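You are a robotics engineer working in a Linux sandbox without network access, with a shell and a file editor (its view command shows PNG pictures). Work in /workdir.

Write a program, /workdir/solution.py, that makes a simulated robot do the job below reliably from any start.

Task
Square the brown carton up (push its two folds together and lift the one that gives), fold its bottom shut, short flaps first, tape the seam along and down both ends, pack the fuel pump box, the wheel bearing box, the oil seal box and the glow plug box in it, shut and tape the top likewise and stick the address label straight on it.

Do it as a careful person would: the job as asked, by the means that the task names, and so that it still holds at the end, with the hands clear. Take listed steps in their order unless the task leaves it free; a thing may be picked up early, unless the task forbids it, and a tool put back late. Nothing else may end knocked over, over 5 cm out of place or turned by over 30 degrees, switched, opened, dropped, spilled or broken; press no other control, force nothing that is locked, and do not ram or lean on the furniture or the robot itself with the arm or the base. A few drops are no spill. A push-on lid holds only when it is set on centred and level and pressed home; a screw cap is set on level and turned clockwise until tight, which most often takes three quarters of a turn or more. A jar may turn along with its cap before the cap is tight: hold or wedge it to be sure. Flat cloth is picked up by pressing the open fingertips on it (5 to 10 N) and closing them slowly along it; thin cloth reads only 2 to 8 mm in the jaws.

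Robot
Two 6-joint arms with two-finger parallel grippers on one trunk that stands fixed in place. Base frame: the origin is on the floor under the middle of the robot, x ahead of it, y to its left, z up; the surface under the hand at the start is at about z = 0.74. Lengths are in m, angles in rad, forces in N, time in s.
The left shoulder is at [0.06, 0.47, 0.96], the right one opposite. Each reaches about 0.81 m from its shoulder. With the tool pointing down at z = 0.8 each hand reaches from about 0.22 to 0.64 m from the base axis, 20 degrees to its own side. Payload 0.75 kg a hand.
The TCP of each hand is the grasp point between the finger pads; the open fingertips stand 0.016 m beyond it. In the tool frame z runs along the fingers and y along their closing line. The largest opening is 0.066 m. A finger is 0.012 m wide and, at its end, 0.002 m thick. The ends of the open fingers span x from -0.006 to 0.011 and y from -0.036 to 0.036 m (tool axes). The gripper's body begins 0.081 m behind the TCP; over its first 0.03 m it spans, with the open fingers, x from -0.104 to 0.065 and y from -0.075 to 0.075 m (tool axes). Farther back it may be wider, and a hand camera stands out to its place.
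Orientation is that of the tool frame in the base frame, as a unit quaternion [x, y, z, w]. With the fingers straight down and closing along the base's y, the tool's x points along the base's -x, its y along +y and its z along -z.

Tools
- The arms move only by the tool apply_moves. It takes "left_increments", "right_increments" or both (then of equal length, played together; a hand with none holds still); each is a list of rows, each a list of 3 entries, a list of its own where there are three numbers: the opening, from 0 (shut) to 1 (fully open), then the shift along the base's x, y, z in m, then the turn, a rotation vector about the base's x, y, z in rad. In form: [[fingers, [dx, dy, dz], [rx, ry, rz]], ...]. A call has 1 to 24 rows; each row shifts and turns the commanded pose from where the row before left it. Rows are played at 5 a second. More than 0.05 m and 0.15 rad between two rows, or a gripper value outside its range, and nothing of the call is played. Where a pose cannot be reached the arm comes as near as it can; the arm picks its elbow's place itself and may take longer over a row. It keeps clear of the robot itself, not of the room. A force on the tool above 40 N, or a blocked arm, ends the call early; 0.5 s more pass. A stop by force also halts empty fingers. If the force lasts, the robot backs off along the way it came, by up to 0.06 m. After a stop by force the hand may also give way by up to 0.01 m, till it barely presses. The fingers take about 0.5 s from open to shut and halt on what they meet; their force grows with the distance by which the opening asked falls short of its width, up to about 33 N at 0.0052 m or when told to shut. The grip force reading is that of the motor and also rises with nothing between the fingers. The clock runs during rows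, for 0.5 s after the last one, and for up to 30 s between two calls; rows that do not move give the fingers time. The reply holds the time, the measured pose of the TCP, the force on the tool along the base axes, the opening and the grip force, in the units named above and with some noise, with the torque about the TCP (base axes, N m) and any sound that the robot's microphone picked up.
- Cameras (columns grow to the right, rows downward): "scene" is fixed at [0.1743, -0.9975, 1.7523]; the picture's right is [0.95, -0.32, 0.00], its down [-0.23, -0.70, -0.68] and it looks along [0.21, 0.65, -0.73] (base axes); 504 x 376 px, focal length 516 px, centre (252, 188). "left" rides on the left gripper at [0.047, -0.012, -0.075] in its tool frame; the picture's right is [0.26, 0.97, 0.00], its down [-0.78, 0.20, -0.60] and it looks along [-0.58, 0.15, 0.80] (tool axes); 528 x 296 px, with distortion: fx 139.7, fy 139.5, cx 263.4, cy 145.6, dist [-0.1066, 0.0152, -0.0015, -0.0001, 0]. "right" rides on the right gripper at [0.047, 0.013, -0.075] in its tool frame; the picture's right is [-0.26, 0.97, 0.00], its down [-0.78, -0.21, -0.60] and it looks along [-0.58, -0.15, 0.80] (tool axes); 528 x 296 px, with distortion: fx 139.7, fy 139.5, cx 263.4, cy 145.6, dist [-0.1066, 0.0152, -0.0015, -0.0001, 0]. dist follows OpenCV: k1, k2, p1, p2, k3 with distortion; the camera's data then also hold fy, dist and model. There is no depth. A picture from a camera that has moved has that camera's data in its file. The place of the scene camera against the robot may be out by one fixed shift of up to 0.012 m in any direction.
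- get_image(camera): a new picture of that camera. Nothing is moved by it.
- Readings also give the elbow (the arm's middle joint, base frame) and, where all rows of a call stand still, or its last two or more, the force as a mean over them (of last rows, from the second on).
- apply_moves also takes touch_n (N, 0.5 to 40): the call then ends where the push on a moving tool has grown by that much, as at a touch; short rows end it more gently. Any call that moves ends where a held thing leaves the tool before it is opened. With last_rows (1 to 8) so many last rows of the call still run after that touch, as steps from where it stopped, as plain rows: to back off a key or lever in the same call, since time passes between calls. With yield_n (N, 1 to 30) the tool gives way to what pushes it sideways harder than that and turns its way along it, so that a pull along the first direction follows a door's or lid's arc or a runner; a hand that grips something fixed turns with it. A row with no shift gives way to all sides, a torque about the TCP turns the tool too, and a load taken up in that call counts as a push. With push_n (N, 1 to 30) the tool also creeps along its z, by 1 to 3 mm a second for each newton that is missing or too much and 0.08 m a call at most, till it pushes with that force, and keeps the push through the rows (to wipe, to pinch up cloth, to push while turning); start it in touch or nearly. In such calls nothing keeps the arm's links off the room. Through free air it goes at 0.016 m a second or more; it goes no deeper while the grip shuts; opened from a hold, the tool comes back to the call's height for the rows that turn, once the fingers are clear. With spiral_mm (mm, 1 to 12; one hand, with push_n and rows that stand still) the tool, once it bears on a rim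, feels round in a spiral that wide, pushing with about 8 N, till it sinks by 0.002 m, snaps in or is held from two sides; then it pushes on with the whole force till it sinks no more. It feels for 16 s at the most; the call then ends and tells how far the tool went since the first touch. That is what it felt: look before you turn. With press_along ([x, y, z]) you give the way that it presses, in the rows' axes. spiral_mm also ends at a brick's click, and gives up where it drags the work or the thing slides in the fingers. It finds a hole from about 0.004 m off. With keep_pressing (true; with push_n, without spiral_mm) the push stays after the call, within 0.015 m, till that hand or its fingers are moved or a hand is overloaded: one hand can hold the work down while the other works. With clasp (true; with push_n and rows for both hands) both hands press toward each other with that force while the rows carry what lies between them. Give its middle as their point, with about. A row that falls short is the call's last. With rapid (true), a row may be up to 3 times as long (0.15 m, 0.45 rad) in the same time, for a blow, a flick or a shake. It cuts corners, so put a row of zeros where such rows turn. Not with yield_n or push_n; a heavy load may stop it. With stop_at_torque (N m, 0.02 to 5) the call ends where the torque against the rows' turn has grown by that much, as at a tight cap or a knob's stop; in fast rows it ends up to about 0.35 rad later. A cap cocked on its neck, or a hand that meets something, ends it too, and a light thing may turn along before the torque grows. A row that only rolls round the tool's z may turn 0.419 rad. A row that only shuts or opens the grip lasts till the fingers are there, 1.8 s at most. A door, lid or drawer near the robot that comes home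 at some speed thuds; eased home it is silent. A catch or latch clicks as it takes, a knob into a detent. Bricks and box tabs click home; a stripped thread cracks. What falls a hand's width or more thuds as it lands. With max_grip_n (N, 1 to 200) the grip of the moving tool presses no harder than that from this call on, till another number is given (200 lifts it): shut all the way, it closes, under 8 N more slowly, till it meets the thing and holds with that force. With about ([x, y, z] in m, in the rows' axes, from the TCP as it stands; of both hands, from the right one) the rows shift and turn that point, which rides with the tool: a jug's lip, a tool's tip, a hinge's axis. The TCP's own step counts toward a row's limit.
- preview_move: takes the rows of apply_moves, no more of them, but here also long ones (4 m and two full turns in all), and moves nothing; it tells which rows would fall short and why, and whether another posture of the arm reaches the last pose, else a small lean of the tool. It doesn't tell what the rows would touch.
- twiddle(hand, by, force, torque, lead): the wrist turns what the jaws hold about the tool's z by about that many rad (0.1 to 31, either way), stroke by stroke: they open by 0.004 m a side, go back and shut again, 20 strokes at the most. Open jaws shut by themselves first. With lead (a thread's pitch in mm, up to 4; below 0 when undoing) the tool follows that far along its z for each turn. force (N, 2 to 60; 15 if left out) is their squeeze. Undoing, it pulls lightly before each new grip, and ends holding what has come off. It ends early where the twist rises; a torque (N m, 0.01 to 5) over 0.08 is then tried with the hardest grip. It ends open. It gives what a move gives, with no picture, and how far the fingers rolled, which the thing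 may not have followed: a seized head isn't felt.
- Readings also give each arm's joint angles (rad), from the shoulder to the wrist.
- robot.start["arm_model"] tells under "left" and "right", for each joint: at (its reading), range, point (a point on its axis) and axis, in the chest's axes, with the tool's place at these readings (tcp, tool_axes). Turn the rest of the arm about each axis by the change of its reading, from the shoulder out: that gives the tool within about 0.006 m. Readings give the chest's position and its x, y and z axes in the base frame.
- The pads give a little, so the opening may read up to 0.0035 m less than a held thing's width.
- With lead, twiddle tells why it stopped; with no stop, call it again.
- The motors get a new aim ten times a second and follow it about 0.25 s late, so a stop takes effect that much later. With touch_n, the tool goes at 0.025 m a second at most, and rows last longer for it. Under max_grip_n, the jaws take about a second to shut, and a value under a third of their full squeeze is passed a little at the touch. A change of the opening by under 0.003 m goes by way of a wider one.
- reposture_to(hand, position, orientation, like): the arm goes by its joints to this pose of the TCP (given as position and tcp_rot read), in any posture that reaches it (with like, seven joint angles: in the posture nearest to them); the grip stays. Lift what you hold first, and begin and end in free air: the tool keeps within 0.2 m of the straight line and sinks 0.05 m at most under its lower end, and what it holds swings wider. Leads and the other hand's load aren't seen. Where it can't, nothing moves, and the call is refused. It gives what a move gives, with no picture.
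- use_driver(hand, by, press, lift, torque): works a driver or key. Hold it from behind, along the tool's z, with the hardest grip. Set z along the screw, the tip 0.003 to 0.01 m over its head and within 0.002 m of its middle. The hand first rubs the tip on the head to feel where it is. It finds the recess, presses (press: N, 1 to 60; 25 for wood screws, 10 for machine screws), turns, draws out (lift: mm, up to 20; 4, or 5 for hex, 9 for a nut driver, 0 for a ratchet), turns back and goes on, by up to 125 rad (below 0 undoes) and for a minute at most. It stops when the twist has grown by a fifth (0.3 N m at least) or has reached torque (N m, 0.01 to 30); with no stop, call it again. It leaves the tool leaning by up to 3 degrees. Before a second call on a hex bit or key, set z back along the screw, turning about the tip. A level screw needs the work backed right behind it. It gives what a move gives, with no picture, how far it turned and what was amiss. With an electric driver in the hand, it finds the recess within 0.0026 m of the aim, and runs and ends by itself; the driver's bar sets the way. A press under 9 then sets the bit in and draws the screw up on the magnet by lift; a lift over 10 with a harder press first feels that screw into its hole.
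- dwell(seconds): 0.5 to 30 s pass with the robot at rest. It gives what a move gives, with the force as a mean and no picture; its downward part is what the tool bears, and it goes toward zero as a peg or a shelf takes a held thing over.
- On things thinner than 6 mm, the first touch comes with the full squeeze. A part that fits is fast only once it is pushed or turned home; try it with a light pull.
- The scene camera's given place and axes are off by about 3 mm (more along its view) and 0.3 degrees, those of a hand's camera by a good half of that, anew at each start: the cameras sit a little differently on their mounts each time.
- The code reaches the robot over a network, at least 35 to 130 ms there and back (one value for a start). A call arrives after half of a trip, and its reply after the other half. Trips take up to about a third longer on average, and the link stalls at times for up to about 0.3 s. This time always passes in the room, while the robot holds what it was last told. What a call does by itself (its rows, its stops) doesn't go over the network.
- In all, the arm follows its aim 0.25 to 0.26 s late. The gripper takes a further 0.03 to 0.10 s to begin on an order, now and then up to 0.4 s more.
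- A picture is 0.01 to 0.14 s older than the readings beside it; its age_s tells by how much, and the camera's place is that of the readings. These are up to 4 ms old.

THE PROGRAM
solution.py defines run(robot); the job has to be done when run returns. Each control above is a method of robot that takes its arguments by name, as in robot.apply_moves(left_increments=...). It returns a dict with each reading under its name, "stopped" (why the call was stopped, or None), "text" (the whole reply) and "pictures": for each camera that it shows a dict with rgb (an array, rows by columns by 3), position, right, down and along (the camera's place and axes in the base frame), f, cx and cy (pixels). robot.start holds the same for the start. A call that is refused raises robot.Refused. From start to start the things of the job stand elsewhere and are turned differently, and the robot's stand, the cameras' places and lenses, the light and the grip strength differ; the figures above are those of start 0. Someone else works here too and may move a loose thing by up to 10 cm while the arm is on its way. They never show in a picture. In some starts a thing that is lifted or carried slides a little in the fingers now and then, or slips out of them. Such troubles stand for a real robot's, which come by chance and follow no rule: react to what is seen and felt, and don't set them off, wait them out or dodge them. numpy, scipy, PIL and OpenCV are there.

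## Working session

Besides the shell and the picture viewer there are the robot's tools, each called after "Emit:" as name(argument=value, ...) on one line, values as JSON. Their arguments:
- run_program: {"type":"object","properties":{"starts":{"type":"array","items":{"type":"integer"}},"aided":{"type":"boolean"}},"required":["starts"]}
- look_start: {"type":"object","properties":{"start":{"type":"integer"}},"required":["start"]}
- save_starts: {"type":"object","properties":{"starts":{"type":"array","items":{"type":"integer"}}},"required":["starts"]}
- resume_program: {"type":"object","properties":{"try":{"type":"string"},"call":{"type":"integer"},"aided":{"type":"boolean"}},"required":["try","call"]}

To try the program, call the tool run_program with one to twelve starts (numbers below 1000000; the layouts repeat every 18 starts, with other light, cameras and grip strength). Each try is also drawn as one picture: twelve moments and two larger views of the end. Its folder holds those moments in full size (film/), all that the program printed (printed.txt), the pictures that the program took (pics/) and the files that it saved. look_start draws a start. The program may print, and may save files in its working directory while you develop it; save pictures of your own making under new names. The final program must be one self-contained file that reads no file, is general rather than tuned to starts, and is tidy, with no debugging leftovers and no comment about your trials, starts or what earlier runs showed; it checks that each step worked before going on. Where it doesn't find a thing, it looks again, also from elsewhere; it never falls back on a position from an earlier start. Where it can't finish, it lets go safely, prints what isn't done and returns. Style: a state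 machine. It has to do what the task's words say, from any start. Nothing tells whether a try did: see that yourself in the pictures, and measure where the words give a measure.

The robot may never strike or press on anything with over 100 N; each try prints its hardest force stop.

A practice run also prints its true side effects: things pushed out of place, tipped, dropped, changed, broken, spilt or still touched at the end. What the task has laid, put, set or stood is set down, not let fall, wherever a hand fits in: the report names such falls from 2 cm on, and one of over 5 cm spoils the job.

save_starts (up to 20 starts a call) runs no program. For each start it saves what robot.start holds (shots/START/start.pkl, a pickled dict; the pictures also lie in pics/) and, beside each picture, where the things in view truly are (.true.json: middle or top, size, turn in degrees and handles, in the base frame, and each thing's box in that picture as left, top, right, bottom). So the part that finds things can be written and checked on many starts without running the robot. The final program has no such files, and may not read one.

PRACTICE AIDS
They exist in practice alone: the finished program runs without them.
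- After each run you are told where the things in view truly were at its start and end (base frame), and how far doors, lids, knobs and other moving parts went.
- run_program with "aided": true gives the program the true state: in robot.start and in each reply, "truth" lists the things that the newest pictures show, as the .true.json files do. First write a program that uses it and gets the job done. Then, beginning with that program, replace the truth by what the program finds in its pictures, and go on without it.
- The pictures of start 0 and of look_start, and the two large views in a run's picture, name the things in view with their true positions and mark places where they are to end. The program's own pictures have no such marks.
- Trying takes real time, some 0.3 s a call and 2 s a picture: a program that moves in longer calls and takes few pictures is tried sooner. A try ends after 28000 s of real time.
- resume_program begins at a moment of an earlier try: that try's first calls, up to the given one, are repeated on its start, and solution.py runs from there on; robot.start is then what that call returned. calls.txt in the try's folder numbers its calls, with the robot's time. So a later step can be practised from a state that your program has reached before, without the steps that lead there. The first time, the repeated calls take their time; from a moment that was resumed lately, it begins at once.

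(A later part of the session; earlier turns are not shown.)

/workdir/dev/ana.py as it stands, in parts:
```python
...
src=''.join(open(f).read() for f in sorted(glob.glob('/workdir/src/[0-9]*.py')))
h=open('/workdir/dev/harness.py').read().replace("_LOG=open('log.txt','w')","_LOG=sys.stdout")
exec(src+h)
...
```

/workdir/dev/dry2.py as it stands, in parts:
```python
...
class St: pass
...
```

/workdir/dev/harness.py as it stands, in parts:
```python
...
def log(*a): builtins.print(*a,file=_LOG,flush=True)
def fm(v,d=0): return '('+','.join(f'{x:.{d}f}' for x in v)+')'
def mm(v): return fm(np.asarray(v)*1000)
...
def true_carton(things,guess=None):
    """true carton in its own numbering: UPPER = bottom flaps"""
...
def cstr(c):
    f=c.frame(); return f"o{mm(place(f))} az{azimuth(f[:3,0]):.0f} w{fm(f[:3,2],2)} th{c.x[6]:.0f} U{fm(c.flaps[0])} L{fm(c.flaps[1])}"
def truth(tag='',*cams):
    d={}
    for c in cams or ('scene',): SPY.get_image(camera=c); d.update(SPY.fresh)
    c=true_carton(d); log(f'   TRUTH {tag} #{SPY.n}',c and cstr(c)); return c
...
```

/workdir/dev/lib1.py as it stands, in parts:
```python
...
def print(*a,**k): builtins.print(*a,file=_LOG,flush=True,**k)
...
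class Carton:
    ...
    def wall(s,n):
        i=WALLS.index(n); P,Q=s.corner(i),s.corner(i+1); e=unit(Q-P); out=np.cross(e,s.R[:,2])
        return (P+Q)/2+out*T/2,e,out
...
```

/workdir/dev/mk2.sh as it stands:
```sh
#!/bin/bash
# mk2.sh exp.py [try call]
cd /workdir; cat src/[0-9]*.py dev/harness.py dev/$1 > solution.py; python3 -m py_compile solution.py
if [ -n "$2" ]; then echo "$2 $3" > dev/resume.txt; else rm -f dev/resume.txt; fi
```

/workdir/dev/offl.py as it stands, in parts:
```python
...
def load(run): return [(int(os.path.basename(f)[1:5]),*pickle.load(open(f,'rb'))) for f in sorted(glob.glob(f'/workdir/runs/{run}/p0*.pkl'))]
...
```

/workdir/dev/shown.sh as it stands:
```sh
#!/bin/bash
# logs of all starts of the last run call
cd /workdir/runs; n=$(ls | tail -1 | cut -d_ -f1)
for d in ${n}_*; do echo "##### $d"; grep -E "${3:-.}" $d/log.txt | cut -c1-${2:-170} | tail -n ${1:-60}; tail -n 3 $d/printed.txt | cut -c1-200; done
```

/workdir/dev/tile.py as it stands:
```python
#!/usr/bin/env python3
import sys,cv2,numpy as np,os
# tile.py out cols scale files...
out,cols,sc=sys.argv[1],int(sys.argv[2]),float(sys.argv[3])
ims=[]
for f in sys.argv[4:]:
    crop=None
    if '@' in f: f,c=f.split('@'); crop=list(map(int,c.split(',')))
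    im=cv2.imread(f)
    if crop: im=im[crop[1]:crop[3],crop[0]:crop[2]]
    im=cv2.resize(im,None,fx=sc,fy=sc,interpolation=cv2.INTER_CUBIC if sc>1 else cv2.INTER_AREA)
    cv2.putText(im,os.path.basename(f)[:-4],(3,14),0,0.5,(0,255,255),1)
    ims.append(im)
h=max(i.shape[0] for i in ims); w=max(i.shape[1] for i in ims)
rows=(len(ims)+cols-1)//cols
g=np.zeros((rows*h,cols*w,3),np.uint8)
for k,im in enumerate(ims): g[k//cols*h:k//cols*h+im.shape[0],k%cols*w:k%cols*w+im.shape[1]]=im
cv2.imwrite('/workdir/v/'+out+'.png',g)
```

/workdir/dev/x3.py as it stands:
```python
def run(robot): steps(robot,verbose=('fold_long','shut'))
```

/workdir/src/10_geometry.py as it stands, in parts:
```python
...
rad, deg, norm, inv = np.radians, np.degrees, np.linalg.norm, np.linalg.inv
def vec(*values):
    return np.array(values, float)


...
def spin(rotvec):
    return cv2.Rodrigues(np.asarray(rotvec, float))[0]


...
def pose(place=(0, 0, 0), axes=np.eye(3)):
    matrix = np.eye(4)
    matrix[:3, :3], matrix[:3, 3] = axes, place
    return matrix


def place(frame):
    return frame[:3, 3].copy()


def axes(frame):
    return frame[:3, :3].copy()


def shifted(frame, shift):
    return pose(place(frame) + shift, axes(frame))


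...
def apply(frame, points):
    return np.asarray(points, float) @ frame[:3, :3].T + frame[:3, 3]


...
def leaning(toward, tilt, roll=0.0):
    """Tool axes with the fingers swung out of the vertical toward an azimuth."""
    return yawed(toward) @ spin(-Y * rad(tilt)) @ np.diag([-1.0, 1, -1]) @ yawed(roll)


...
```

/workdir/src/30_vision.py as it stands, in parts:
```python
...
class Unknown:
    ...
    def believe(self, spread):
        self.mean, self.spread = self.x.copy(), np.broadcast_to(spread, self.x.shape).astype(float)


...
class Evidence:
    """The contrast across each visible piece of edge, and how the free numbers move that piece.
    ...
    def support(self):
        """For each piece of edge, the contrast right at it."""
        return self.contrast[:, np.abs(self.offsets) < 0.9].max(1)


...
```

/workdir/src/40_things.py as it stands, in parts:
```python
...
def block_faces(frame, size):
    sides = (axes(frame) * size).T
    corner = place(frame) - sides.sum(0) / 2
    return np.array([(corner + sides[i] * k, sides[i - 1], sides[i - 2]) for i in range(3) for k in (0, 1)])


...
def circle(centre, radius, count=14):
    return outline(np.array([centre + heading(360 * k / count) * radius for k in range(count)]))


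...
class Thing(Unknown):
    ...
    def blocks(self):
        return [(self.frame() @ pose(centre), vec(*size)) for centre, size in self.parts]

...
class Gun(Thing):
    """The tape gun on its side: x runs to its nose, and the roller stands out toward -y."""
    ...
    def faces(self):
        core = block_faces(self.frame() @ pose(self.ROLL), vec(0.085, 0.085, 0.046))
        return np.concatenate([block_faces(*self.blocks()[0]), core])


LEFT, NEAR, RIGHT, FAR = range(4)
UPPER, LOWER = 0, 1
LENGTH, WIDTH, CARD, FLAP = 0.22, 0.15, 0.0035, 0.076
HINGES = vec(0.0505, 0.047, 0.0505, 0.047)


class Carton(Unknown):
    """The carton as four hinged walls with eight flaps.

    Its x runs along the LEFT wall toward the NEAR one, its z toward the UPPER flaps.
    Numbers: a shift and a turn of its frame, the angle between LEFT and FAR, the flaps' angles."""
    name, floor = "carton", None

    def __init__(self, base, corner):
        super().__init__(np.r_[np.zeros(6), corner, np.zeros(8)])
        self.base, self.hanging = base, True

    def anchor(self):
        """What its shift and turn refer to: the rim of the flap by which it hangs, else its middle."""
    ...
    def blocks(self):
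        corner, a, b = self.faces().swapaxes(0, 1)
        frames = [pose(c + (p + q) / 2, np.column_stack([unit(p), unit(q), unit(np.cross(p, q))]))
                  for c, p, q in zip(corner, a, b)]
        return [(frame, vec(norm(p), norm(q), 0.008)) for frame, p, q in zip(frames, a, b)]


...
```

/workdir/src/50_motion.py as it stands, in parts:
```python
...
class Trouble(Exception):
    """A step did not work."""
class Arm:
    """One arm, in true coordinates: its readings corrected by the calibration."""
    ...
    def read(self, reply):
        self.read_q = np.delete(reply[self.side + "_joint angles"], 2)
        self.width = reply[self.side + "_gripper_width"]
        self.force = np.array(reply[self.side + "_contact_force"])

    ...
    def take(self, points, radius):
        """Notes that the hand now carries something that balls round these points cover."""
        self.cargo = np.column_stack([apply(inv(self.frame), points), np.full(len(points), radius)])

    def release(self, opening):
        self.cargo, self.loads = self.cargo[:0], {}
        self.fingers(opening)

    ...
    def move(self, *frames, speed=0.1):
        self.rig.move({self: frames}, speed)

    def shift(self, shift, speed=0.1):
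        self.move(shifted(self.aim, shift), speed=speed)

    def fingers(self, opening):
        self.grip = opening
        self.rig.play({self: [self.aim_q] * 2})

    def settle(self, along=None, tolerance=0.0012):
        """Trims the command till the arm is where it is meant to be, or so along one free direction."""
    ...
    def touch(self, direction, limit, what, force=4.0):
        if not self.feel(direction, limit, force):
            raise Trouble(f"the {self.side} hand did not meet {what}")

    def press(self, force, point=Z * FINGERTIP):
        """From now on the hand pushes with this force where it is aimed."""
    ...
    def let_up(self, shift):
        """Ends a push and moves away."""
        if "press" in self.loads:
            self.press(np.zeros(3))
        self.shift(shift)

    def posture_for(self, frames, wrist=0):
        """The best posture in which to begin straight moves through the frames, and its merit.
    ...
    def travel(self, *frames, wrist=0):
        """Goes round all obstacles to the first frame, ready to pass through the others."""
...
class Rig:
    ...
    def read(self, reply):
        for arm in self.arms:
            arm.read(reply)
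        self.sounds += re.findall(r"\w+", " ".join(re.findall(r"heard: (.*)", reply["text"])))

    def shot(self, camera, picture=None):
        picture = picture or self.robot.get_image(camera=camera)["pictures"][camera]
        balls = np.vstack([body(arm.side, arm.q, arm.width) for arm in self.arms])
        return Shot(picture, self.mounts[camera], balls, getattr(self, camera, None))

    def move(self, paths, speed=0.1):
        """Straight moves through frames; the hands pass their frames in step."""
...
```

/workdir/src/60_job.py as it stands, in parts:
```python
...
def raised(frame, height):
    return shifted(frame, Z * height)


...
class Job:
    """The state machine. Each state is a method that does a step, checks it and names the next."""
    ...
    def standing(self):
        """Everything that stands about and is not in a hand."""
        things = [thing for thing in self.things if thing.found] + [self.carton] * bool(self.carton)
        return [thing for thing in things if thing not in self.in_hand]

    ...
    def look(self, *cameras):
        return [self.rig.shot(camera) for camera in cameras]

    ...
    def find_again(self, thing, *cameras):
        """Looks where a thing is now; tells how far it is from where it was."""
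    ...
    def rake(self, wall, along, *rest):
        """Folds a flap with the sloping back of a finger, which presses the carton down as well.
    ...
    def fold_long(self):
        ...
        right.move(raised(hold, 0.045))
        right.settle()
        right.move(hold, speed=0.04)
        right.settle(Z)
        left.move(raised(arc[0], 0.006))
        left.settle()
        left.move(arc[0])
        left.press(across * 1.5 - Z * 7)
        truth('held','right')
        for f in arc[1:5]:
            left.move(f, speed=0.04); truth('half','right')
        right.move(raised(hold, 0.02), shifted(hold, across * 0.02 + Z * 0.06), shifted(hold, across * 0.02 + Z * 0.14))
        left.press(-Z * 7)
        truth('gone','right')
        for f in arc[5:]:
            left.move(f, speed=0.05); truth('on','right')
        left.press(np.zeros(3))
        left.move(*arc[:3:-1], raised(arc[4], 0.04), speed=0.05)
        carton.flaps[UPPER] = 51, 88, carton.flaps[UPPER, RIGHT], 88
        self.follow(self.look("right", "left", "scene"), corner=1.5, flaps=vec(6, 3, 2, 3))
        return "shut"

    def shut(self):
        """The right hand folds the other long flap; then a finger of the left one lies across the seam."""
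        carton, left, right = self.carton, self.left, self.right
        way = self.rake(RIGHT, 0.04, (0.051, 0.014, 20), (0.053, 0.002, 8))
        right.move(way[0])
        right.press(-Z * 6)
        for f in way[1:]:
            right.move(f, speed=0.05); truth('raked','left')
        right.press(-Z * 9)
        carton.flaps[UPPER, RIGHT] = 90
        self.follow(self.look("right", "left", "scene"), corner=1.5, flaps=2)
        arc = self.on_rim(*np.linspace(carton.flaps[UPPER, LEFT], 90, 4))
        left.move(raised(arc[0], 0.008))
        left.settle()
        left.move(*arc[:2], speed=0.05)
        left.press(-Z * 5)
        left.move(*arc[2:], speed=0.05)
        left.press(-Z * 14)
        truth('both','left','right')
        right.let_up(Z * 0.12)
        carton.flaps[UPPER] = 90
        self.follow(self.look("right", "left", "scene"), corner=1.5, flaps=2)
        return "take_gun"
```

```bash
cd /workdir; cat dev/e8.py | head -80; grep -n "def gunaxes" -A32 runs/047_start1/solution.py | cut -c1-220; p=runs/047_start1/pics; python3 dev/tile.py a 3 1.0 $p/300_scene.png $p/299_left.png $p/305_left.png $p/311_left.png $p/315_left.png $p/321_left.png; python3 dev/tile.py b 2 3 $p/300_scene.png@130,40,380,260 $p/322_scene.png@130,40,380,260
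```

```text
def gun(b,tag,cam='scene'):
    r=b.pic(cam)
    for t in r.get('truth',[]):
        if 'tape' in t['name']: print('   GUN',tag,t['name'],{k:v for k,v in t.items() if k not in('box','size','name')}); g=t
        if t['name']=='brown carton': print('   C',t['centre'],t['yaw'])
def run(robot):
    b=Bot(robot); b.grip['right']=0.0
    RL=tool(-60,45,0); RG=tool(90,62,180)
    b.cmd['right']=[np.array([0.50,-0.20,1.02]),RG]; b.cmd['left']=[tip([0.43,-0.09,0.735],RL),RL]
    off=RG.T@(np.array([0.481,-0.224,0.814])-[0.502,-0.205,1.007])
    def to(p,gam,**k):
        R=Ry(-np.radians(gam))@tool(90,66,180)
        b.move(right=(np.array(p)-R@off,R),**k); print('      roller',fm((b.meas('right')[0]+b.meas('right')[1]@off)*1000),'T',fm(b.last['right_torque'],2))
    b.move(left=(tip([0.43,-0.09,0.86],RL),)); b.move(left=(tip([0.44,-0.10,0.86],RL),))
    to([0.46,-0.17,0.86],20); b.pic('left'); gun(b,'look')
    to([0.46,-0.17,0.83],20); b.pic('left')
    b.move(left=(tip([0.43,-0.02,0.86],RL),))
    b.move(left=(tip([0.42,-0.0,0.86],RL),))
    y=-0.078
    for gam,x0,x1 in((25,0.46,0.37),(10,0.42,0.50)):
        to([x0,y,0.81],gam); gun(b,'low')
        to([x0,y,0.77],gam,step=0.01); to([x0,y,0.755],gam); gun(b,'down'); b.pic('left')
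        to([(x0+x1)/2,y,0.755],gam,step=0.006); to([x1,y,0.755],gam,step=0.006); gun(b,'drag'); b.pic('left')
        to([x1,y,0.83],gam,step=0.01); gun(b,'lift'); b.pic('left')
255:def gunaxes(gam,way=-1,az=0.0):
256-    """X to the nose, Y trailing; gam: the handle's lean toward the travel"""
257-    t=hdir(az)*way; x=-Z*np.cos(rad(gam))-t*np.sin(rad(gam)); y=-t*np.cos(rad(gam))+Z*np.sin(rad(gam))
258-    return np.column_stack([x,y,np.cross(x,y)])
259-def guninfo(b,tag='',cams=('scene',),fit=True):
260-    c=truth(b,tag,cams); p,R=b.meas('right')
261-    for n,t in b.things.items():
262-        if n=='red tape gun':
263-            o=np.array(t['centre']); G0=R@b.ctx['G'][1]
264-            def res(x):
265-                G=mat(x)@G0; return np.r_[(o+G@HANDLE-t['handles'][0])*1000,(deg(np.arccos(G[2,2]))-t['tilt'])*1.5,x*2]
266-            G=mat(least_squares(res,np.zeros(3)).x)@G0
267-            if fit: b.ctx['G']=(R.T@(o+G@ROLLER-p),R.T@G); b.save()
268-            print(f"   GUN roller {mm(o+G@ROLLER)} X{fm(G[:,0],2)} Z{fm(G[:,2],2)} in hand {mm(R.T@(o+G@ROLLER-p))} pivot {deg(np.arcsin((R.T@G)[2,0])):.0f} T{fm(b.last['right_torque'],2)}")
269-        elif 'tape' in n: print('   TAPE',t)
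270-    return c
271-def gunpose(b,p,G):
272-    o,A=b.ctx['G']; R=G@A.T; return (np.asarray(p)-R@o,R)
273-def run(robot):
274-    b=Bot(robot); y=-0.138
275-    def to(x,z,gam,**k): b.move(right=gunpose(b,V(x,y,z),gunaxes(gam)),**k)
276-    guninfo(b,'start',('left',))
277-    R=side_hand(-80,62,X); P=lambda z: tip(V(0.33,-0.072,z),R)
278-    b.move(left=[(P(0.98)+Y*0.03,R),(P(0.97),R)],step=0.02,turn=0.1); b.settle(left=(P(0.955),R),n=1)
279-    b.by('left',-Z*0.055,step=0.008); guninfo(b,'brace',('left','scene'))
280-    b.by('left',X*0.09,step=0.006); c=guninfo(b,'dragged',('left','scene')); b.mark('dragged')
281-    xw=c.o[0]-0.1135; y=c.o[1]-0.002
282-    for x,z in ((0.01,0.928),(-0.02,0.925),(-0.022,0.905),(-0.012,0.885),(-0.008,0.865)):
283-        to(xw+x,z,30,step=0.006); guninfo(b,str(x),('left',),fit=False)
284-    b.mark('down')
285-    for g in (20,10,0):
286-        to(xw-0.02,0.865,g,step=0.006,turn=0.05); guninfo(b,str(g),('left',),fit=False)
287-    to(xw-0.06,0.87,10,step=0.01); guninfo(b,'off',('left','scene'),fit=False)
```

View /workdir/v/a.png

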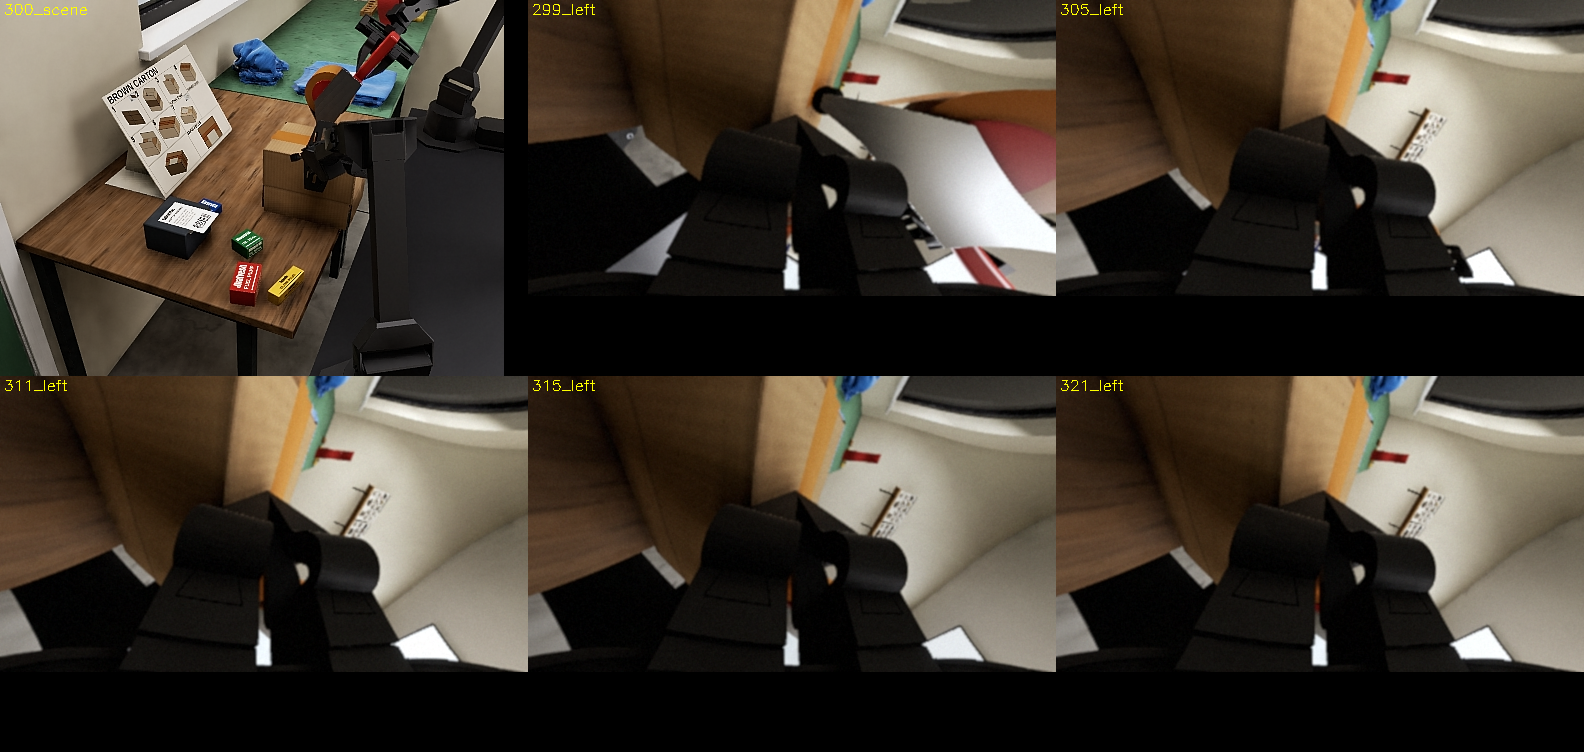

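```bash
cd /workdir; cat dev/dry2.py | cut -c1-220; python3 - <<'E'
import json,glob
for k in range(18):
    for f in sorted(glob.glob(f'shots/{k}/pics/*scene.true.json'))[:1]:
        d=json.load(open(f)); d=d if isinstance(d,list) else d.get('things',d)
        g=[t for t in d if 'gun' in t['name']]
        print(k,[(t['centre'],t['yaw'],t.get('size')) for t in g])
E
```

```text
"""kinematic dry run: python dry2.py layouts... ; perfect tracking, no vision"""
import glob,json,pickle,sys,time,os,traceback
exec(''.join(open(f).read() for f in sorted(glob.glob('/workdir/src/[0-9]*.py'))))
_o=open('/workdir/dev/offl.py').read().split('\n'); exec('\n'.join(_o[2:]))
WORLD=pickle.load(open('/workdir/dev/world.pkl','rb')) if os.path.exists('/workdir/dev/world.pkl') else {}
class St: pass
def note(rig,arms):
    for a in arms:
        a.read_q=a.aim_q.copy(); a.width=max(a.grip*OPENING,getattr(a,'fakew',0.0024))
        St.lee[a.side]=min(St.lee[a.side],leeway(a.aim_q))
    b=[a.balls(a.aim_q) for a in rig.arms]
    e=[x[:42] for x in b] if St.state in('square_up','flip','stand_up') else b
    St.gap=min(St.gap,(norm(e[0][:,None,:3]-e[1][:,:3],axis=2)-e[0][:,None,3]-e[1][:,3]).min())
    if St.state in('square_up','stand_up'): b=e
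    d=distance_to([STAND]); St.stand=min(St.stand,min((d(x[:,:3])-x[:,3]).min() for x in b))
    j=St.job; ts=[t for t in j.standing() if t is not j.carton and t is not j.flat and t is not getattr(j,'target',None)]
    for t in ts:
        d=distance_to(t.blocks()); g=min((d(x[:,:3])-x[:,3]).min() for x in b)
        if g<St.th[0]: St.th=(g,t.name[:4])
def play(s,joints):
    for qs in zip(*joints.values()):
        for a,q in zip(joints,qs): a.aim_q=np.array(q)
        note(s,joints); St.rows+=1
Rig.play=play; Rig.send=lambda s,c:None
def rep(s,q): s.aim_q=q; s.read_q=q.copy(); St.rep+=1
Arm.reposture=rep; Arm.settle=lambda *a,**k:None
def feel(s,d,limit,*a,**k): s.shift(d*limit*0.45); return True
Arm.feel=feel
Job.follow=lambda *a,**k:None; Job.find_again=lambda *a,**k:0.0; Job.look=lambda *a:[]
if os.path.exists('/workdir/dev/drypatch.py'): exec(open('/workdir/dev/drypatch.py').read())
def dry(k,verbose):
    st=pickle.load(open(f'/workdir/shots/{k}/start.pkl','rb')); job=St.job=Job(Fake(st)); th=truth_of(k); job.rig.robot.dwell=lambda **k:st
    job.eye=np.array(st['pictures']['scene']['position']); job.edge=bench_edge([job.rig.shot('scene',st['pictures']['scene'])])
    for t in job.things:
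        x=true_x(t,th); x=WORLD.get(k,{}).get(t.name) if x is None else x
        t.found=True; t.x=np.array(x if x is not None else (0.5,-0.55,8) if t is job.gun else (0.79,-0.2,-90),float)
    for a in job.rig.arms: a.aim_q=a.read_q=a.posture_for([pose((0.36,-0.27*SIDES[a.side],1.03),leaning(0,10))])[0]
    state='lay_out'; out=f'{k} edge {job.edge:.3f}: '; n=0
    while hasattr(job,state) and n<60:
        St.lee={'left':9,'right':9}; St.gap=St.stand=9; St.th=(9,''); St.rep=St.rows=0; St.state=state; n+=1
        try: nx=getattr(job,state)()
        except Trouble as e: out+=f'\n   !! {state}: {e} line {[f.lineno for f in traceback.extract_tb(e.__traceback__)][1]}'; break
        if verbose or min(St.lee.values())<0.08 or St.gap<0.012 or St.stand<0.0 or St.th[0]<0.008:
            out+=f"\n   {state}: lee {min(St.lee['left'],1):.2f} {min(St.lee['right'],1):.2f} arms {min(St.gap,1)*1000:.0f} stand {min(St.stand,1)*1000:.0f} {St.th[1]} {min(St.th[0],1)*1000:.0f} rep {St.rep} rows {St.row
        if nx=='fold_short' and state=='stand_up': out+=f' at {mm(place(job.carton.frame())[:2])} flat {mm(job.flat.x[:2])}'
        state=nx
    print(out,flush=True)
if __name__=='__main__':
    v='-v' in sys.argv
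    for k in [int(a) for a in sys.argv[1:] if a!='-v'] or range(18): dry(k,v)
0 []
1 [([0.464, -0.543, 0.769], 10.0, [0.307, 0.125, 0.058])]
2 []
3 []
4 []
5 []
6 []
7 []
8 []
9 []
10 []
11 []
12 []
13 []
14 []
15 []
16 []
17 []
```

```bash
cd /workdir; ls runs/066_start4/pics | head -3; ls runs/062_start4/pics | head -30 | tr '\n' ' '; p=runs/062_start4/pics; python3 dev/tile.py a 2 1.5 $(ls $p/*right.png | head -3 | tail -2); for r in 040 041 042 043; do echo "#### $r"; awk '/^def run/{p=1} p' runs/${r}_start1/solution.py | cut -c1-200; grep GUN runs/${r}_start1/log.txt runs/${r}_start1/printed.txt | cut -d: -f2 | head -8; done
```

```text
167_scene.json
167_scene.png
186_right.json
000_left.json 000_left.png 000_right.json 000_right.png 000_scene.json 000_scene.png 003_right.json 003_right.png 006_right.json 006_right.png 009_left.json 009_left.png 012_left.json 012_left.png 014_left.json 014_left.png 017_left.json 017_left.png 019_left.json 019_left.png 024_right.json 024_right.png 026_right.json 026_right.png 029_right.json 029_right.png 032_right.json 032_right.png 036_right.json 036_right.png #### 040
def run(robot):
    b=Bot(robot); st_long1(b)
#### 041
def run(robot):
    b=Bot(robot); b.by('left',V(-0.02,0.1,0.03)); rake(b,'back',side=X); b.by('right',V(0,-0.15,0.05)); st_bar(b)
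#### 042
def run(robot):
    b=Bot(robot); st_gun(b)
    y=-0.141
    def to(x,z,gam,**k): b.move(right=gunpose(V(x,y,z),gam),**k)
    to(0.44,0.98,20,step=0.02); guninfo(b,'above',('scene','left'))
    to(0.44,0.945,20,step=0.01); b.feel('right',lim=3); guninfo(b,'touch',('scene','left')); b.mark('touch')
    b.by('right',-Z*0.01); b.by('right',-X*0.04,step=0.006); guninfo(b,'drag',('scene','left'))
    b.by('right',-X*0.03,step=0.006); guninfo(b,'drag',('scene','left'))
   GUN red tape gun {'centre'
   GUN red tape gun {'centre'
   GUN red tape gun {'centre'
   GUN red tape gun {'centre'
   GUN red tape gun {'centre'
#### 043
def run(robot):
    b=Bot(robot); b.ctx['G']=(None,tool(90,76,180).T@gunaxes(0)); guninfo(b)
    y=-0.141
    def to(x,z,gam,**k): b.move(right=gunpose(b,V(x,y,z),gunaxes(gam)),**k)
    to(0.44,0.98,30,step=0.02); guninfo(b,'above')
    to(0.44,0.945,30,step=0.01); b.feel('right',lim=3); guninfo(b,'touch'); b.mark('touch')
    b.by('right',-Z*0.01); b.by('right',-X*0.04,step=0.006); guninfo(b,'drag',('scene','left'))
    b.by('right',-X*0.03,step=0.006); guninfo(b,'drag',('scene','left','right'))
   GUN roller (444,-199,957) X(-0.00,0.24,-0.97) Z(0.02,-0.97,-0.24) in hand (-153,-25,127) pivot 40 T(-0.14,0.12,0.00)
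   GUN roller (432,-145,958) X(0.45,-0.03,-0.89) Z(0.01,-1.00,0.03) in hand (-152,-24,126) pivot 40 T(-0.01,0.26,0.03)
   GUN roller (441,-142,929) X(0.49,-0.01,-0.87) Z(-0.02,-1.00,0.00) in hand (-151,-25,125) pivot 40 T(-0.06,-0.15,-0.02)
   GUN roller (413,-143,929) X(0.54,-0.00,-0.84) Z(-0.00,-1.00,-0.00) in hand (-151,-19,126) pivot 40 T(-0.06,-0.54,-0.06)
   GUN roller (384,-144,929) X(0.54,-0.01,-0.84) Z(-0.02,-1.00,0.00) in hand (-151,-19,125) pivot 40 T(-0.13,-0.51,-0.05)
```

View /workdir/v/a.png

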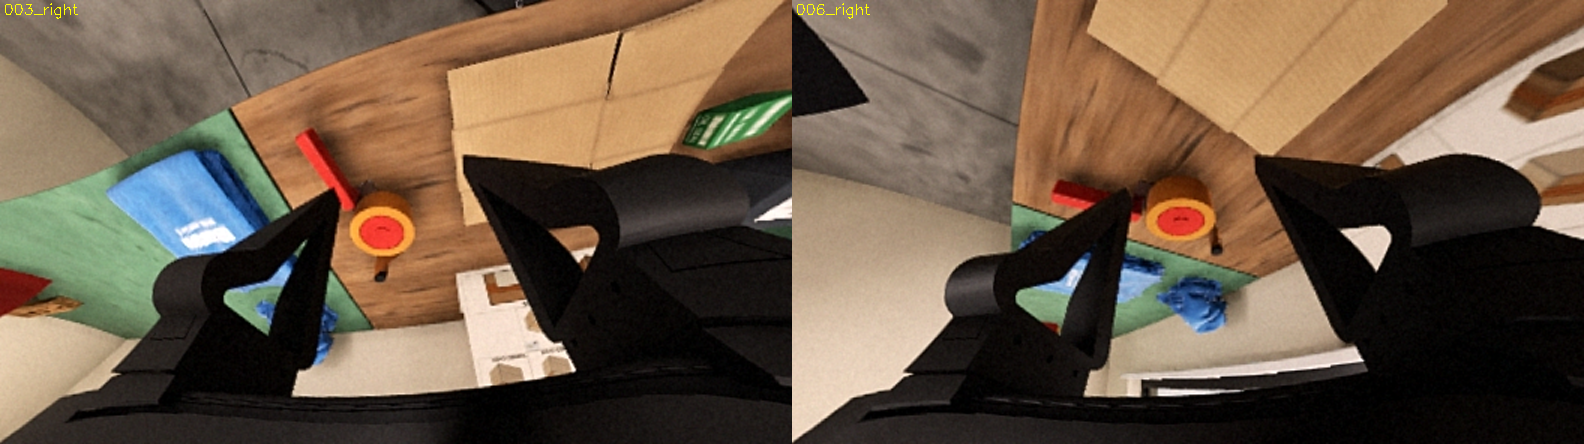

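```bash
cd /workdir; python3 - <<'E'
s=open('src/40_things.py').read()
s=s.replace('''        core = block_faces(self.frame() @ pose(self.ROLL), vec(0.085, 0.085, 0.046))
        return np.concatenate([block_faces(*self.blocks()[0]), core])
''','''        core = block_faces(self.frame() @ pose(self.ROLL), vec(0.085, 0.085, 0.046))
        return np.concatenate([block_faces(*self.blocks()[0]), core])


class HeldGun(Gun):
    """The tape gun in the jaws. Its numbers are a shift of the grip and a turn about it."""
    GRIP, PIVOT = vec(-0.045, -0.017, 0.029), 56     # lifted, it swings by so much against the hand

    def __init__(self, arm):
        super().__init__("tape gun")
        self.arm, self.x = arm, vec(0, 0, 0, 0, self.PIVOT, 0)

    def hold(self):
        """Its frame in the tool's axes."""
        return pose(axes=spin(X * np.pi)) @ pose(self.x[:3], spin(rad(self.x[3:]))) @ pose(-self.GRIP)

    def frame(self):
        return self.arm.frame @ self.hold()

    def edges(self):
        return np.concatenate([super().edges(), apply(self.frame(), circle(self.ROLL - Z * 0.024, 0.055))])
''')
open('src/40_things.py','w').write(s)
s=open('src/60_job.py').read()
s=s.replace('''        way = self.rake(RIGHT, 0.04, (0.051, 0.014, 20), (0.053, 0.002, 8))
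        right.move(way[0])
        right.press(-Z * 6)
        for f in way[1:]:
            right.move(f, speed=0.05); truth('raked','left')
''','''        way = self.rake(RIGHT, 0.04, (0.051, 0.014, 20), (0.053, 0.002, 8))
        right.touch(-Z, 0.025, "the long flap", force=2.5)
        late = np.clip(place(right.frame)[2] - place(way[0])[2], -0.005, 0.008)
        right.move(raised(way[0], late))
        right.press(-Z * 7)
        right.move(*[raised(frame, late) for frame in way[1:-1]], way[-1], speed=0.05)
''')
s=s.replace('''        truth('held','right')
        for f in arc[1:5]:
            left.move(f, speed=0.04); truth('half','right')
''','''        left.move(*arc[1:5], speed=0.04)
''').replace('''        truth('gone','right')
        for f in arc[5:]:
            left.move(f, speed=0.05); truth('on','right')
''','''        left.move(*arc[5:], speed=0.05)
''').replace("        truth('both','left','right')\n","")
s+='''
    # -------- taping

    def gun_lift(self, grip):
        """The frames in which the gun's nose stays on the bench while it swings down in the jaws."""
        nose = grip[:3, 0]
        return [shifted(grip, (nose * (1 - np.cos(a)) + Z * np.sin(a)) * 0.19) for a in rad(np.linspace(0, 60, 5))]

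    def take_gun(self):
        gun, arm = self.gun, self.right

        def plan():
            grips = [pose(apply(gun.frame(), HeldGun.GRIP), leaning(gun.x[2] + turn, 0, 180)) for turn in (0, 6, -6, 12, -12)]
            return next((grip for grip in grips if arm.posture_for([grip, *self.gun_lift(grip)])[1] > 1.1), grips[0])

        arm.grip = 0.8
        for _ in range(3):
            arm.travel(raised(plan(), 0.11), plan())
            if self.find_again(gun, "right", "scene") < 0.01:
                break
        self.gun_place = plan()
        arm.move(raised(self.gun_place, 0.035))
        arm.settle()
        arm.move(self.gun_place, speed=0.05)
        arm.settle()
        arm.fingers(0.0)
        if not 0.017 < arm.width < 0.026:
            raise Trouble("the right hand missed the tape gun's handle")
        self.in_hand.add(gun)
        self.held_gun = HeldGun(arm)
        arm.loads["gun"] = (-Z * 4.1, apply(self.held_gun.hold(), (0.02, 0, 0.029)))
        lift = self.gun_lift(self.gun_place)
        arm.move(*lift, raised(lift[-1], 0.05), speed=0.06)
        self.follow_gun(vec(0.004, 0.001, 0.004, 3, 8, 3))
        return "tape"

    def follow_gun(self, spread):
        gun, arm = self.held_gun, self.right
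        if not 0.017 < arm.width < 0.026:
            raise Trouble("the tape gun has slipped out of the hand")
        gun.believe(spread)
        fit([gun], self.look("right", "left", "scene"), [gun], (16, 8), self.standing())
        spots = [gun.HANDLE - X * 0.04, gun.HANDLE, gun.ROLLER - X * 0.015, *circle(gun.ROLL, 0.028, 5)[:, 0]]
        arm.take(apply(gun.frame(), spots), 0.032)

    def roller_at(self, along, height, lean):
        """The right hand's frame for the roller's axis over the seam; lean: that of the handle toward NEAR."""
        course, across, _ = axes(self.carton.frame()).T
        nose = -Z * np.cos(rad(lean)) - course * np.sin(rad(lean))
        axis = place(self.carton.frame()) + course * along + Z * (HINGES[LEFT] + CARD / 2 + height)
        gun = pose(axis, np.column_stack([nose, np.cross(across, nose), across])) @ pose(-Gun.ROLLER)
        return gun @ inv(self.held_gun.hold())

    def tape(self):
        """One strip: up the FAR wall, along the seam and down the NEAR wall."""
        carton, left, right, roller = self.carton, self.left, self.right, self.roller_at
        end = LENGTH / 2 + CARD
        way = [roller(-end - 0.04, -0.055, -8), roller(-end, 0.01, -8), roller(0, 0.01, 20), roller(end, 0.01, 42),
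               roller(end, -0.055, 42), roller(end + 0.06, 0.05, 42)]
        right.travel(raised(way[0], 0.09), *way)
        self.follow_gun(vec(0.002, 0.001, 0.002, 2, 4, 3))
        right.move(roller(-end - 0.03, -0.055, -8))
        right.settle()
        gunlog(self,'before wall')
        right.move(roller(-end + 0.008, -0.055, -8), speed=0.04)
        gunlog(self,'on wall')
        right.move(roller(-end + 0.008, -0.002, -8), speed=0.04)
        gunlog(self,'wall top')
        right.move(roller(-end + 0.004, 0.014, -8), speed=0.03)
        gunlog(self,'over edge')
        right.touch(-Z, 0.02, "the seam", force=3)
        gunlog(self,'touched')
        right.move(roller(-end + 0.03, 0.01, 0))
        right.press(-Z * 7, apply(self.held_gun.hold(), Gun.ROLLER))
        right.move(roller(-0.04, 0.01, 12), roller(0.015, 0.01, 20), speed=0.05)
        gunlog(self,'half')
        left.let_up(Z * 0.015)
        left.move(shifted(left.aim, carton.frame()[:3, 1] * -0.062 - carton.frame()[:3, 0] * 0.03))
        left.touch(-Z, 0.03, "the carton")
        left.press(-Z * 14)
        right.move(roller(end - 0.01, 0.01, 42), speed=0.05)
        gunlog(self,'end')
        right.press(np.zeros(3))
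        right.move(roller(end + 0.002, 0.002, 42), roller(end + 0.014, -0.008, 42), speed=0.03)
        gunlog(self,'past')
        right.move(roller(end - 0.008, -0.01, 42), speed=0.03)
        gunlog(self,'near wall')
        right.move(roller(end - 0.008, -0.058, 42), speed=0.04)
        gunlog(self,'down')
        right.move(roller(end + 0.04, -0.055, 42), roller(end + 0.07, 0.05, 42), speed=0.06)
        gunlog(self,'off')
        return "put_gun_back"

    def put_gun_back(self):
        arm, lift = self.right, self.gun_lift(self.gun_place)
        arm.travel(raised(lift[-1], 0.04), *lift[::-1])
        arm.move(*lift[:0:-1], raised(lift[0], 0.008), speed=0.06)
        arm.loads.pop("gun")
        arm.move(lift[0], speed=0.03)
        arm.settle(Z)
        arm.release(0.8)
        arm.shift(Z * 0.11)
        self.in_hand.remove(self.gun)
        self.find_again(self.gun, "right", "scene")
        return "turn_over"
'''
open('src/60_job.py','w').write(s)
s=open('dev/harness.py').read()
s+='''
def gunerr(job):
    t=SPY.seen.get('red tape gun'); g=job.held_gun; f=g.frame()
    if not t: return 'gun not seen'
    c=np.array(t['centre']); h=np.array(t['handles'][0]); ec=c-apply(f,(0,0,0.029)); eh=h-apply(f,Gun.HANDLE)
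    r=apply(f,Gun.ROLLER)+ec+(ec-eh)*1.65; tc=true_carton(SPY.seen) if len(SPY.seen)>3 else None
    cf=(tc or job.carton).frame() if not getattr(job,'flipped',False) else job.carton.frame(); l=apply(inv(cf),r)-Z*0.0523
    return f"x{mm(g.x[:3])}{fm(g.x[3:])} truth-est centre{mm(axes(job.carton.frame()).T@ec)} handle{mm(axes(job.carton.frame()).T@eh)} tilt{t.get('tilt')} roller in carton{mm(l)} "+(cstr(tc) if tc else '')
def gunlog(job,tag):
    job.look('left','scene'); log('   GUN',tag,f'#{SPY.n}',gunerr(job),job.rig.sounds.count('rip'),set(job.rig.sounds)); SPY.seen={}
_fg=Job.follow_gun
def _fg2(s,*a,**k):
    r=_fg(s,*a,**k); log(f'  follow_gun #{SPY.n}',gunerr(s)); SPY.seen={}
    for i,x in enumerate(SPY.shots): sketch(x,[s.held_gun],f'gun{SPY.n}_{i}.png',s.standing())
    return r
Job.follow_gun=_fg2
def sketch(shot,things,name,others=(),sc=2):
    ev=Evidence(things,[shot],[],5,others); im=cv2.resize(shot.rgb[...,::-1],None,fx=sc,fy=sc,interpolation=cv2.INTER_CUBIC)
    for u,s in zip(ev.pixels,ev.support() if len(ev.edge) else []): cv2.circle(im,tuple(np.round((u+0.5)*sc-0.5).astype(int)),1,(0,255,0) if s>0.5 else (255,0,255),-1)
    cv2.imwrite(name,im)
'''
open('dev/harness.py','w').write(s)
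open('dev/drypatch.py','w').write('''gunlog=truth=show=lambda *a,**k:None
fit=lambda *a,**k:None
_f=Arm.fingers
def _fingers(s,o):
    s.fakew={'take_gun':0.0216}.get(St.state,0.0024) if s.side=='right' else 0.0024; _f(s,o)
Arm.fingers=_fingers
''')
E
python3 dev/dry2.py -v 4 2>&1 | cut -c1-200; python3 dev/dry2.py 0 1 2 3 9 12 2>&1 | cut -c1-200
```

```text
4 edge 0.294: 
   lay_out: lee 1.00 1.00 arms 1000 stand 1000  1000 rep 0 rows 0
   take_flap: lee 0.14 0.23 arms 45 stand 6 whee 12 rep 1 rows 77
   lift: lee 1.00 0.31 arms 228 stand 45 oil  18 rep 0 rows 50
   square_up: lee 0.21 0.46 arms 14 stand 85 whee 224 rep 2 rows 91
   stand_up: lee 1.00 0.28 arms 320 stand 85 glow 256 rep 0 rows 29 at (413,-222) flat (475,-252)
   fold_short: lee 1.00 0.16 arms 201 stand 85 whee 190 rep 1 rows 94
   fold_long: lee 0.21 0.38 arms 16 stand 85 whee 130 rep 1 rows 72
   shut: lee 0.28 0.22 arms 44 stand 85 whee 130 rep 0 rows 58
   take_gun: lee 1.00 0.33 arms 123 stand 85 tape -2 rep 0 rows 51
   !! tape: the right arm does not reach [ 0.6  -0.33  1.13] line 1491
0 edge 0.297:  at (413,-208) flat (451,-298)
   take_gun: lee 1.00 0.36 arms 125 stand 85 tape -2 rep 0 rows 51
   !! tape: the right arm does not reach [ 0.6  -0.31  1.13] line 1491
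1 edge 0.249:  at (388,-202) flat (455,-202)
   take_gun: lee 1.00 0.23 arms 122 stand 85 tape -2 rep 0 rows 52
   tape: lee 0.42 0.30 arms 0 stand 53 leaf 67 rep 0 rows 151
2 edge 0.306:  at (422,-202) flat (466,-266)
   take_gun: lee 1.00 0.30 arms 125 stand 85 tape -2 rep 0 rows 51
   !! tape: the right arm does not reach [ 0.61 -0.31  1.13] line 1491
3 edge 0.297:  at (413,-202) flat (461,-216)
   take_gun: lee 1.00 0.19 arms 119 stand 85 tape -2 rep 0 rows 52
   !! tape: the right arm does not reach [ 0.6  -0.31  1.13] line 1491
9 edge 0.198:  at (372,-202) flat (447,-224)
   take_gun: lee 1.00 0.45 arms 128 stand 85 tape -2 rep 0 rows 49
   tape: lee 0.45 0.46 arms 0 stand 40 leaf 51 rep 0 rows 148
12 edge 0.198: 
   lift: lee 1.00 0.42 arms 185 stand 2 oil  6 rep 0 rows 29 at (338,-192) flat (432,-209)
   take_gun: lee 1.00 0.16 arms 122 stand 85 tape -2 rep 0 rows 52
   tape: lee 0.49 0.22 arms 0 stand 15 leaf 40 rep 0 rows 153
```

```bash
cd /workdir; sed -i 's/right.travel(raised(way\[0\], 0.09), \*way)/right.travel(*way)/; s/way = \[roller(-end - 0.04, -0.055, -8), roller(-end, 0.01, -8)/way = [roller(-end - 0.05, -0.04, -8), roller(-end, 0.01, -8)/' src/60_job.py; python3 dev/dry2.py 2 4 2>&1 | cut -c1-200; echo "def run(robot): steps(robot,verbose=('take_gun','tape','put_gun_back'))" > dev/x3.py; dev/mk2.sh x3.py 066_start4 179
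```

```text
2 edge 0.306:  at (422,-202) flat (466,-266)
   take_gun: lee 1.00 0.30 arms 125 stand 85 tape -2 rep 0 rows 51
   tape: lee 0.32 0.31 arms 0 stand 85 leaf 48 rep 0 rows 149
4 edge 0.294:  at (413,-222) flat (475,-252)
   take_gun: lee 1.00 0.33 arms 123 stand 85 tape -2 rep 0 rows 51
   tape: lee 0.28 0.39 arms 0 stand 76 leaf 90 rep 0 rows 149
```

Emit:
resume_program(try="066_start4", call=179, aided=true)

```text
start 4: the program ran to its end; ended at 316 s after 48 calls; force stops 0; side effects: sp carton back bottom is still touched; sp gun is still touched; sp carton front bottom is still touched; picture: runs/067_start4/film.png
truly, at the start (base frame, m): brown carton middle [0.475, -0.177, 0.742], turned -90.0 degrees; fuel pump box middle [0.499, 0.108, 0.76], turned -65.0 degrees; brown carton inside top [0.43, -0.177, 0.818], turned -90.0 degrees; wheel bearing box middle [0.361, -0.005, 0.752], turned 19.0 degrees; oil seal box middle [0.504, -0.023, 0.756], turned 6.0 degrees; glow plug box middle [0.37, 0.138, 0.754], turned -94.0 degrees; address label middle [0.61, 0.083, 0.815], turned -90.0 degrees; brown carton left bottom flap middle [0.39, -0.142, 0.748], turned to 0.0 degrees (shut 90.0, open 0.0); brown carton front bottom flap middle [0.386, -0.177, 0.742], turned to 0.0 degrees (shut 90.0, open 0.0); brown carton back bottom flap middle [0.386, -0.327, 0.751], turned to 0.0 degrees (shut 90.0, open 0.0); brown carton left wall middle [0.475, -0.142, 0.748], turned to 2.0 degrees (shut 90.0, open 0.0); brown carton back wall middle [0.475, -0.327, 0.751], turned to 178.0 degrees (shut 90.0, open 0.0); brown carton left top flap middle [0.56, -0.142, 0.748], turned to 0.0 degrees (shut 90.0, open 0.0); brown carton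 front top flap middle [0.564, -0.177, 0.742], turned to 0.0 degrees (shut 90.0, open 0.0); brown carton back top flap middle [0.564, -0.327, 0.751], turned to 0.0 degrees (shut 90.0, open 0.0)
truly, at the end (base frame, m): brown carton middle [0.434, -0.127, 0.866], turned 170.0 degrees; fuel pump box middle [0.499, 0.108, 0.76], turned -65.0 degrees; brown carton inside top [0.421, -0.203, 0.91], turned 170.0 degrees; wheel bearing box middle [0.361, -0.005, 0.752], turned 19.0 degrees; glow plug box middle [0.37, 0.138, 0.754], turned -94.0 degrees; address label middle [0.61, 0.083, 0.815], turned -90.0 degrees; brown carton right bottom flap middle [0.348, -0.191, 0.912], turned to 90.0 degrees (shut 90.0, open 0.0); brown carton right wall middle [0.31, -0.184, 0.866], turned to 89.4 degrees (shut 90.0, open 0.0); red tape gun middle [0.606, -0.577, 0.984], turned 11.0 degrees; brown carton back bottom flap middle [0.413, -0.241, 0.916], turned to 90.3 degrees (shut 90.0, open 0.0); brown carton front bottom flap middle [0.428, -0.165, 0.917], turned to 89.8 degrees (shut 90.0, open 0.0); brown carton back wall middle [0.407, -0.278, 0.865], turned to 90.6 degrees (shut 90.0, open 0.0); brown carton left bottom flap middle [0.493, -0.215, 0.912], turned to 90.0 degrees (shut 90.0, open 0.0); brown carton right top flap middle [0.311, -0.183, 0.781], turned to 0.5 degrees (shut 90.0, open 0.0); brown carton back top flap middle [0.409, -0.269, 0.777], turned to 12.1 degrees (shut 90.0, open 0.0); brown carton front top flap middle [0.435, -0.124, 0.778], turned to -2.2 degrees (shut 90.0, open 0.0)
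truly, parts that move: brown carton left bottom flap turns from 90 (shut) to 0 (open) degrees: 0 at the start, 0 to 93.5 on the way, 90 at the end; brown carton front bottom flap turns from 90 (shut) to 0 (open) degrees: 0 at the start, -1.3 to 90 on the way, 89.8 at the end; brown carton back bottom flap turns from 90 (shut) to 0 (open) degrees: 0 at the start, -5.5 to 90.3 on the way, 90.3 at the end; brown carton left wall turns from 90 (shut) to 0 (open) degrees: 2 at the start, 2 to 89.9 on the way, 89.4 at the end; brown carton back wall turns from 90 (shut) to 0 (open) degrees: 178 at the start, 89.7 to 178 on the way, 90.6 at the end; brown carton left top flap turns from 90 (shut) to 0 (open) degrees: 0 at the start, -0.2 to 0 on the way, -0.2 at the end; brown carton front top flap turns from 90 (shut) to 0 (open) degrees: 0 at the start, -2.2 to 3.2 on the way, -2.2 at the end; brown carton back top flap turns from 90 (shut) to 0 (open) degrees: 0 at the start, -3.2 to 12.1 on the way, 12.1 at the end
```

```bash
cd /workdir; dev/shown.sh 80 260
```

```text
##### 067_start4
  follow #192 o(432,-179,866) az156 w(0.00,0.00,1.00) th90 U(42,86,33,86) L(3,0,-3,0) | q0.22 e(-25,-45,0) r(0,-0,-3) th-2 U(4,2,57,2)
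  follow #206 o(421,-201,866) az170 w(-0.00,-0.01,1.00) th89 U(90,90,90,90) L(-2,0,12,0) | q0.48 e(-2,-3,1) r(-0,0,-1) th+1 U(-2,0,-1,-1)
=== take_gun at call 206 t=290 cpu=1
    travel:347 #208 r (470,-617,877) e(1,1,-2) r(0,-0,0) F(0,-0,1) w52.8 lee0.46
  again #210 tape gun moved 1 q0.62 at(510,-593)11 err(-4,-0,1)
    move:351 #211 r (471,-619,803) e(3,-0,-1) r(0,-0,-0) F(0,-0,1) w52.8 lee0.45
    settle:352 #213 r (468,-619,804) e(-0,-0,-0) r(-0,0,0) F(4,-1,-2) w52.8 lee0.45
    move:353 #214 r (465,-618,767) e(-4,1,-2) r(-0,0,0) F(0,0,1) w52.8 lee0.45
    settle:354 #218 r (469,-617,768) e(0,2,-1) r(0,0,0) F(1,-0,0) w52.8 lee0.45
    fingers:355 #219 r (468,-617,768) e(-0,1,-1) r(0,0,0) F(0,0,1) w21.8 lee0.45
    move:362 #221 r (560,-604,985) e(-2,-3,2) r(-0,-0,0) F(0,-2,-6) w21.6 lee0.36
  follow_gun #224 x(1,0,-1)(3,51,-0) truth-est centre(-19,-6,33) handle(18,6,-28) tilt3 roller in carton(-407,333,56) o(421,-202,866) az170 w(-0.00,-0.01,1.00) th89 U(90,90,90,90) L(-2,0,12,-0)
=== tape at call 224 t=315 cpu=2
TROUBLE tape the right arm does not reach [ 0.64 -0.24  1.06]
 #224 l (350,-193,923) e(8,1,-1) r(0,0,1) F(3,2,22) w0.0 lee0.29
 #224 r (560,-604,985) e(-2,-3,2) r(-0,-0,0) F(0,-2,-6) w21.6 lee0.36
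   TRUTH trouble #227 o(421,-202,866) az170 w(-0.00,-0.01,1.00) th89 U(90,90,90,90) L(-2,0,12,-0)
```

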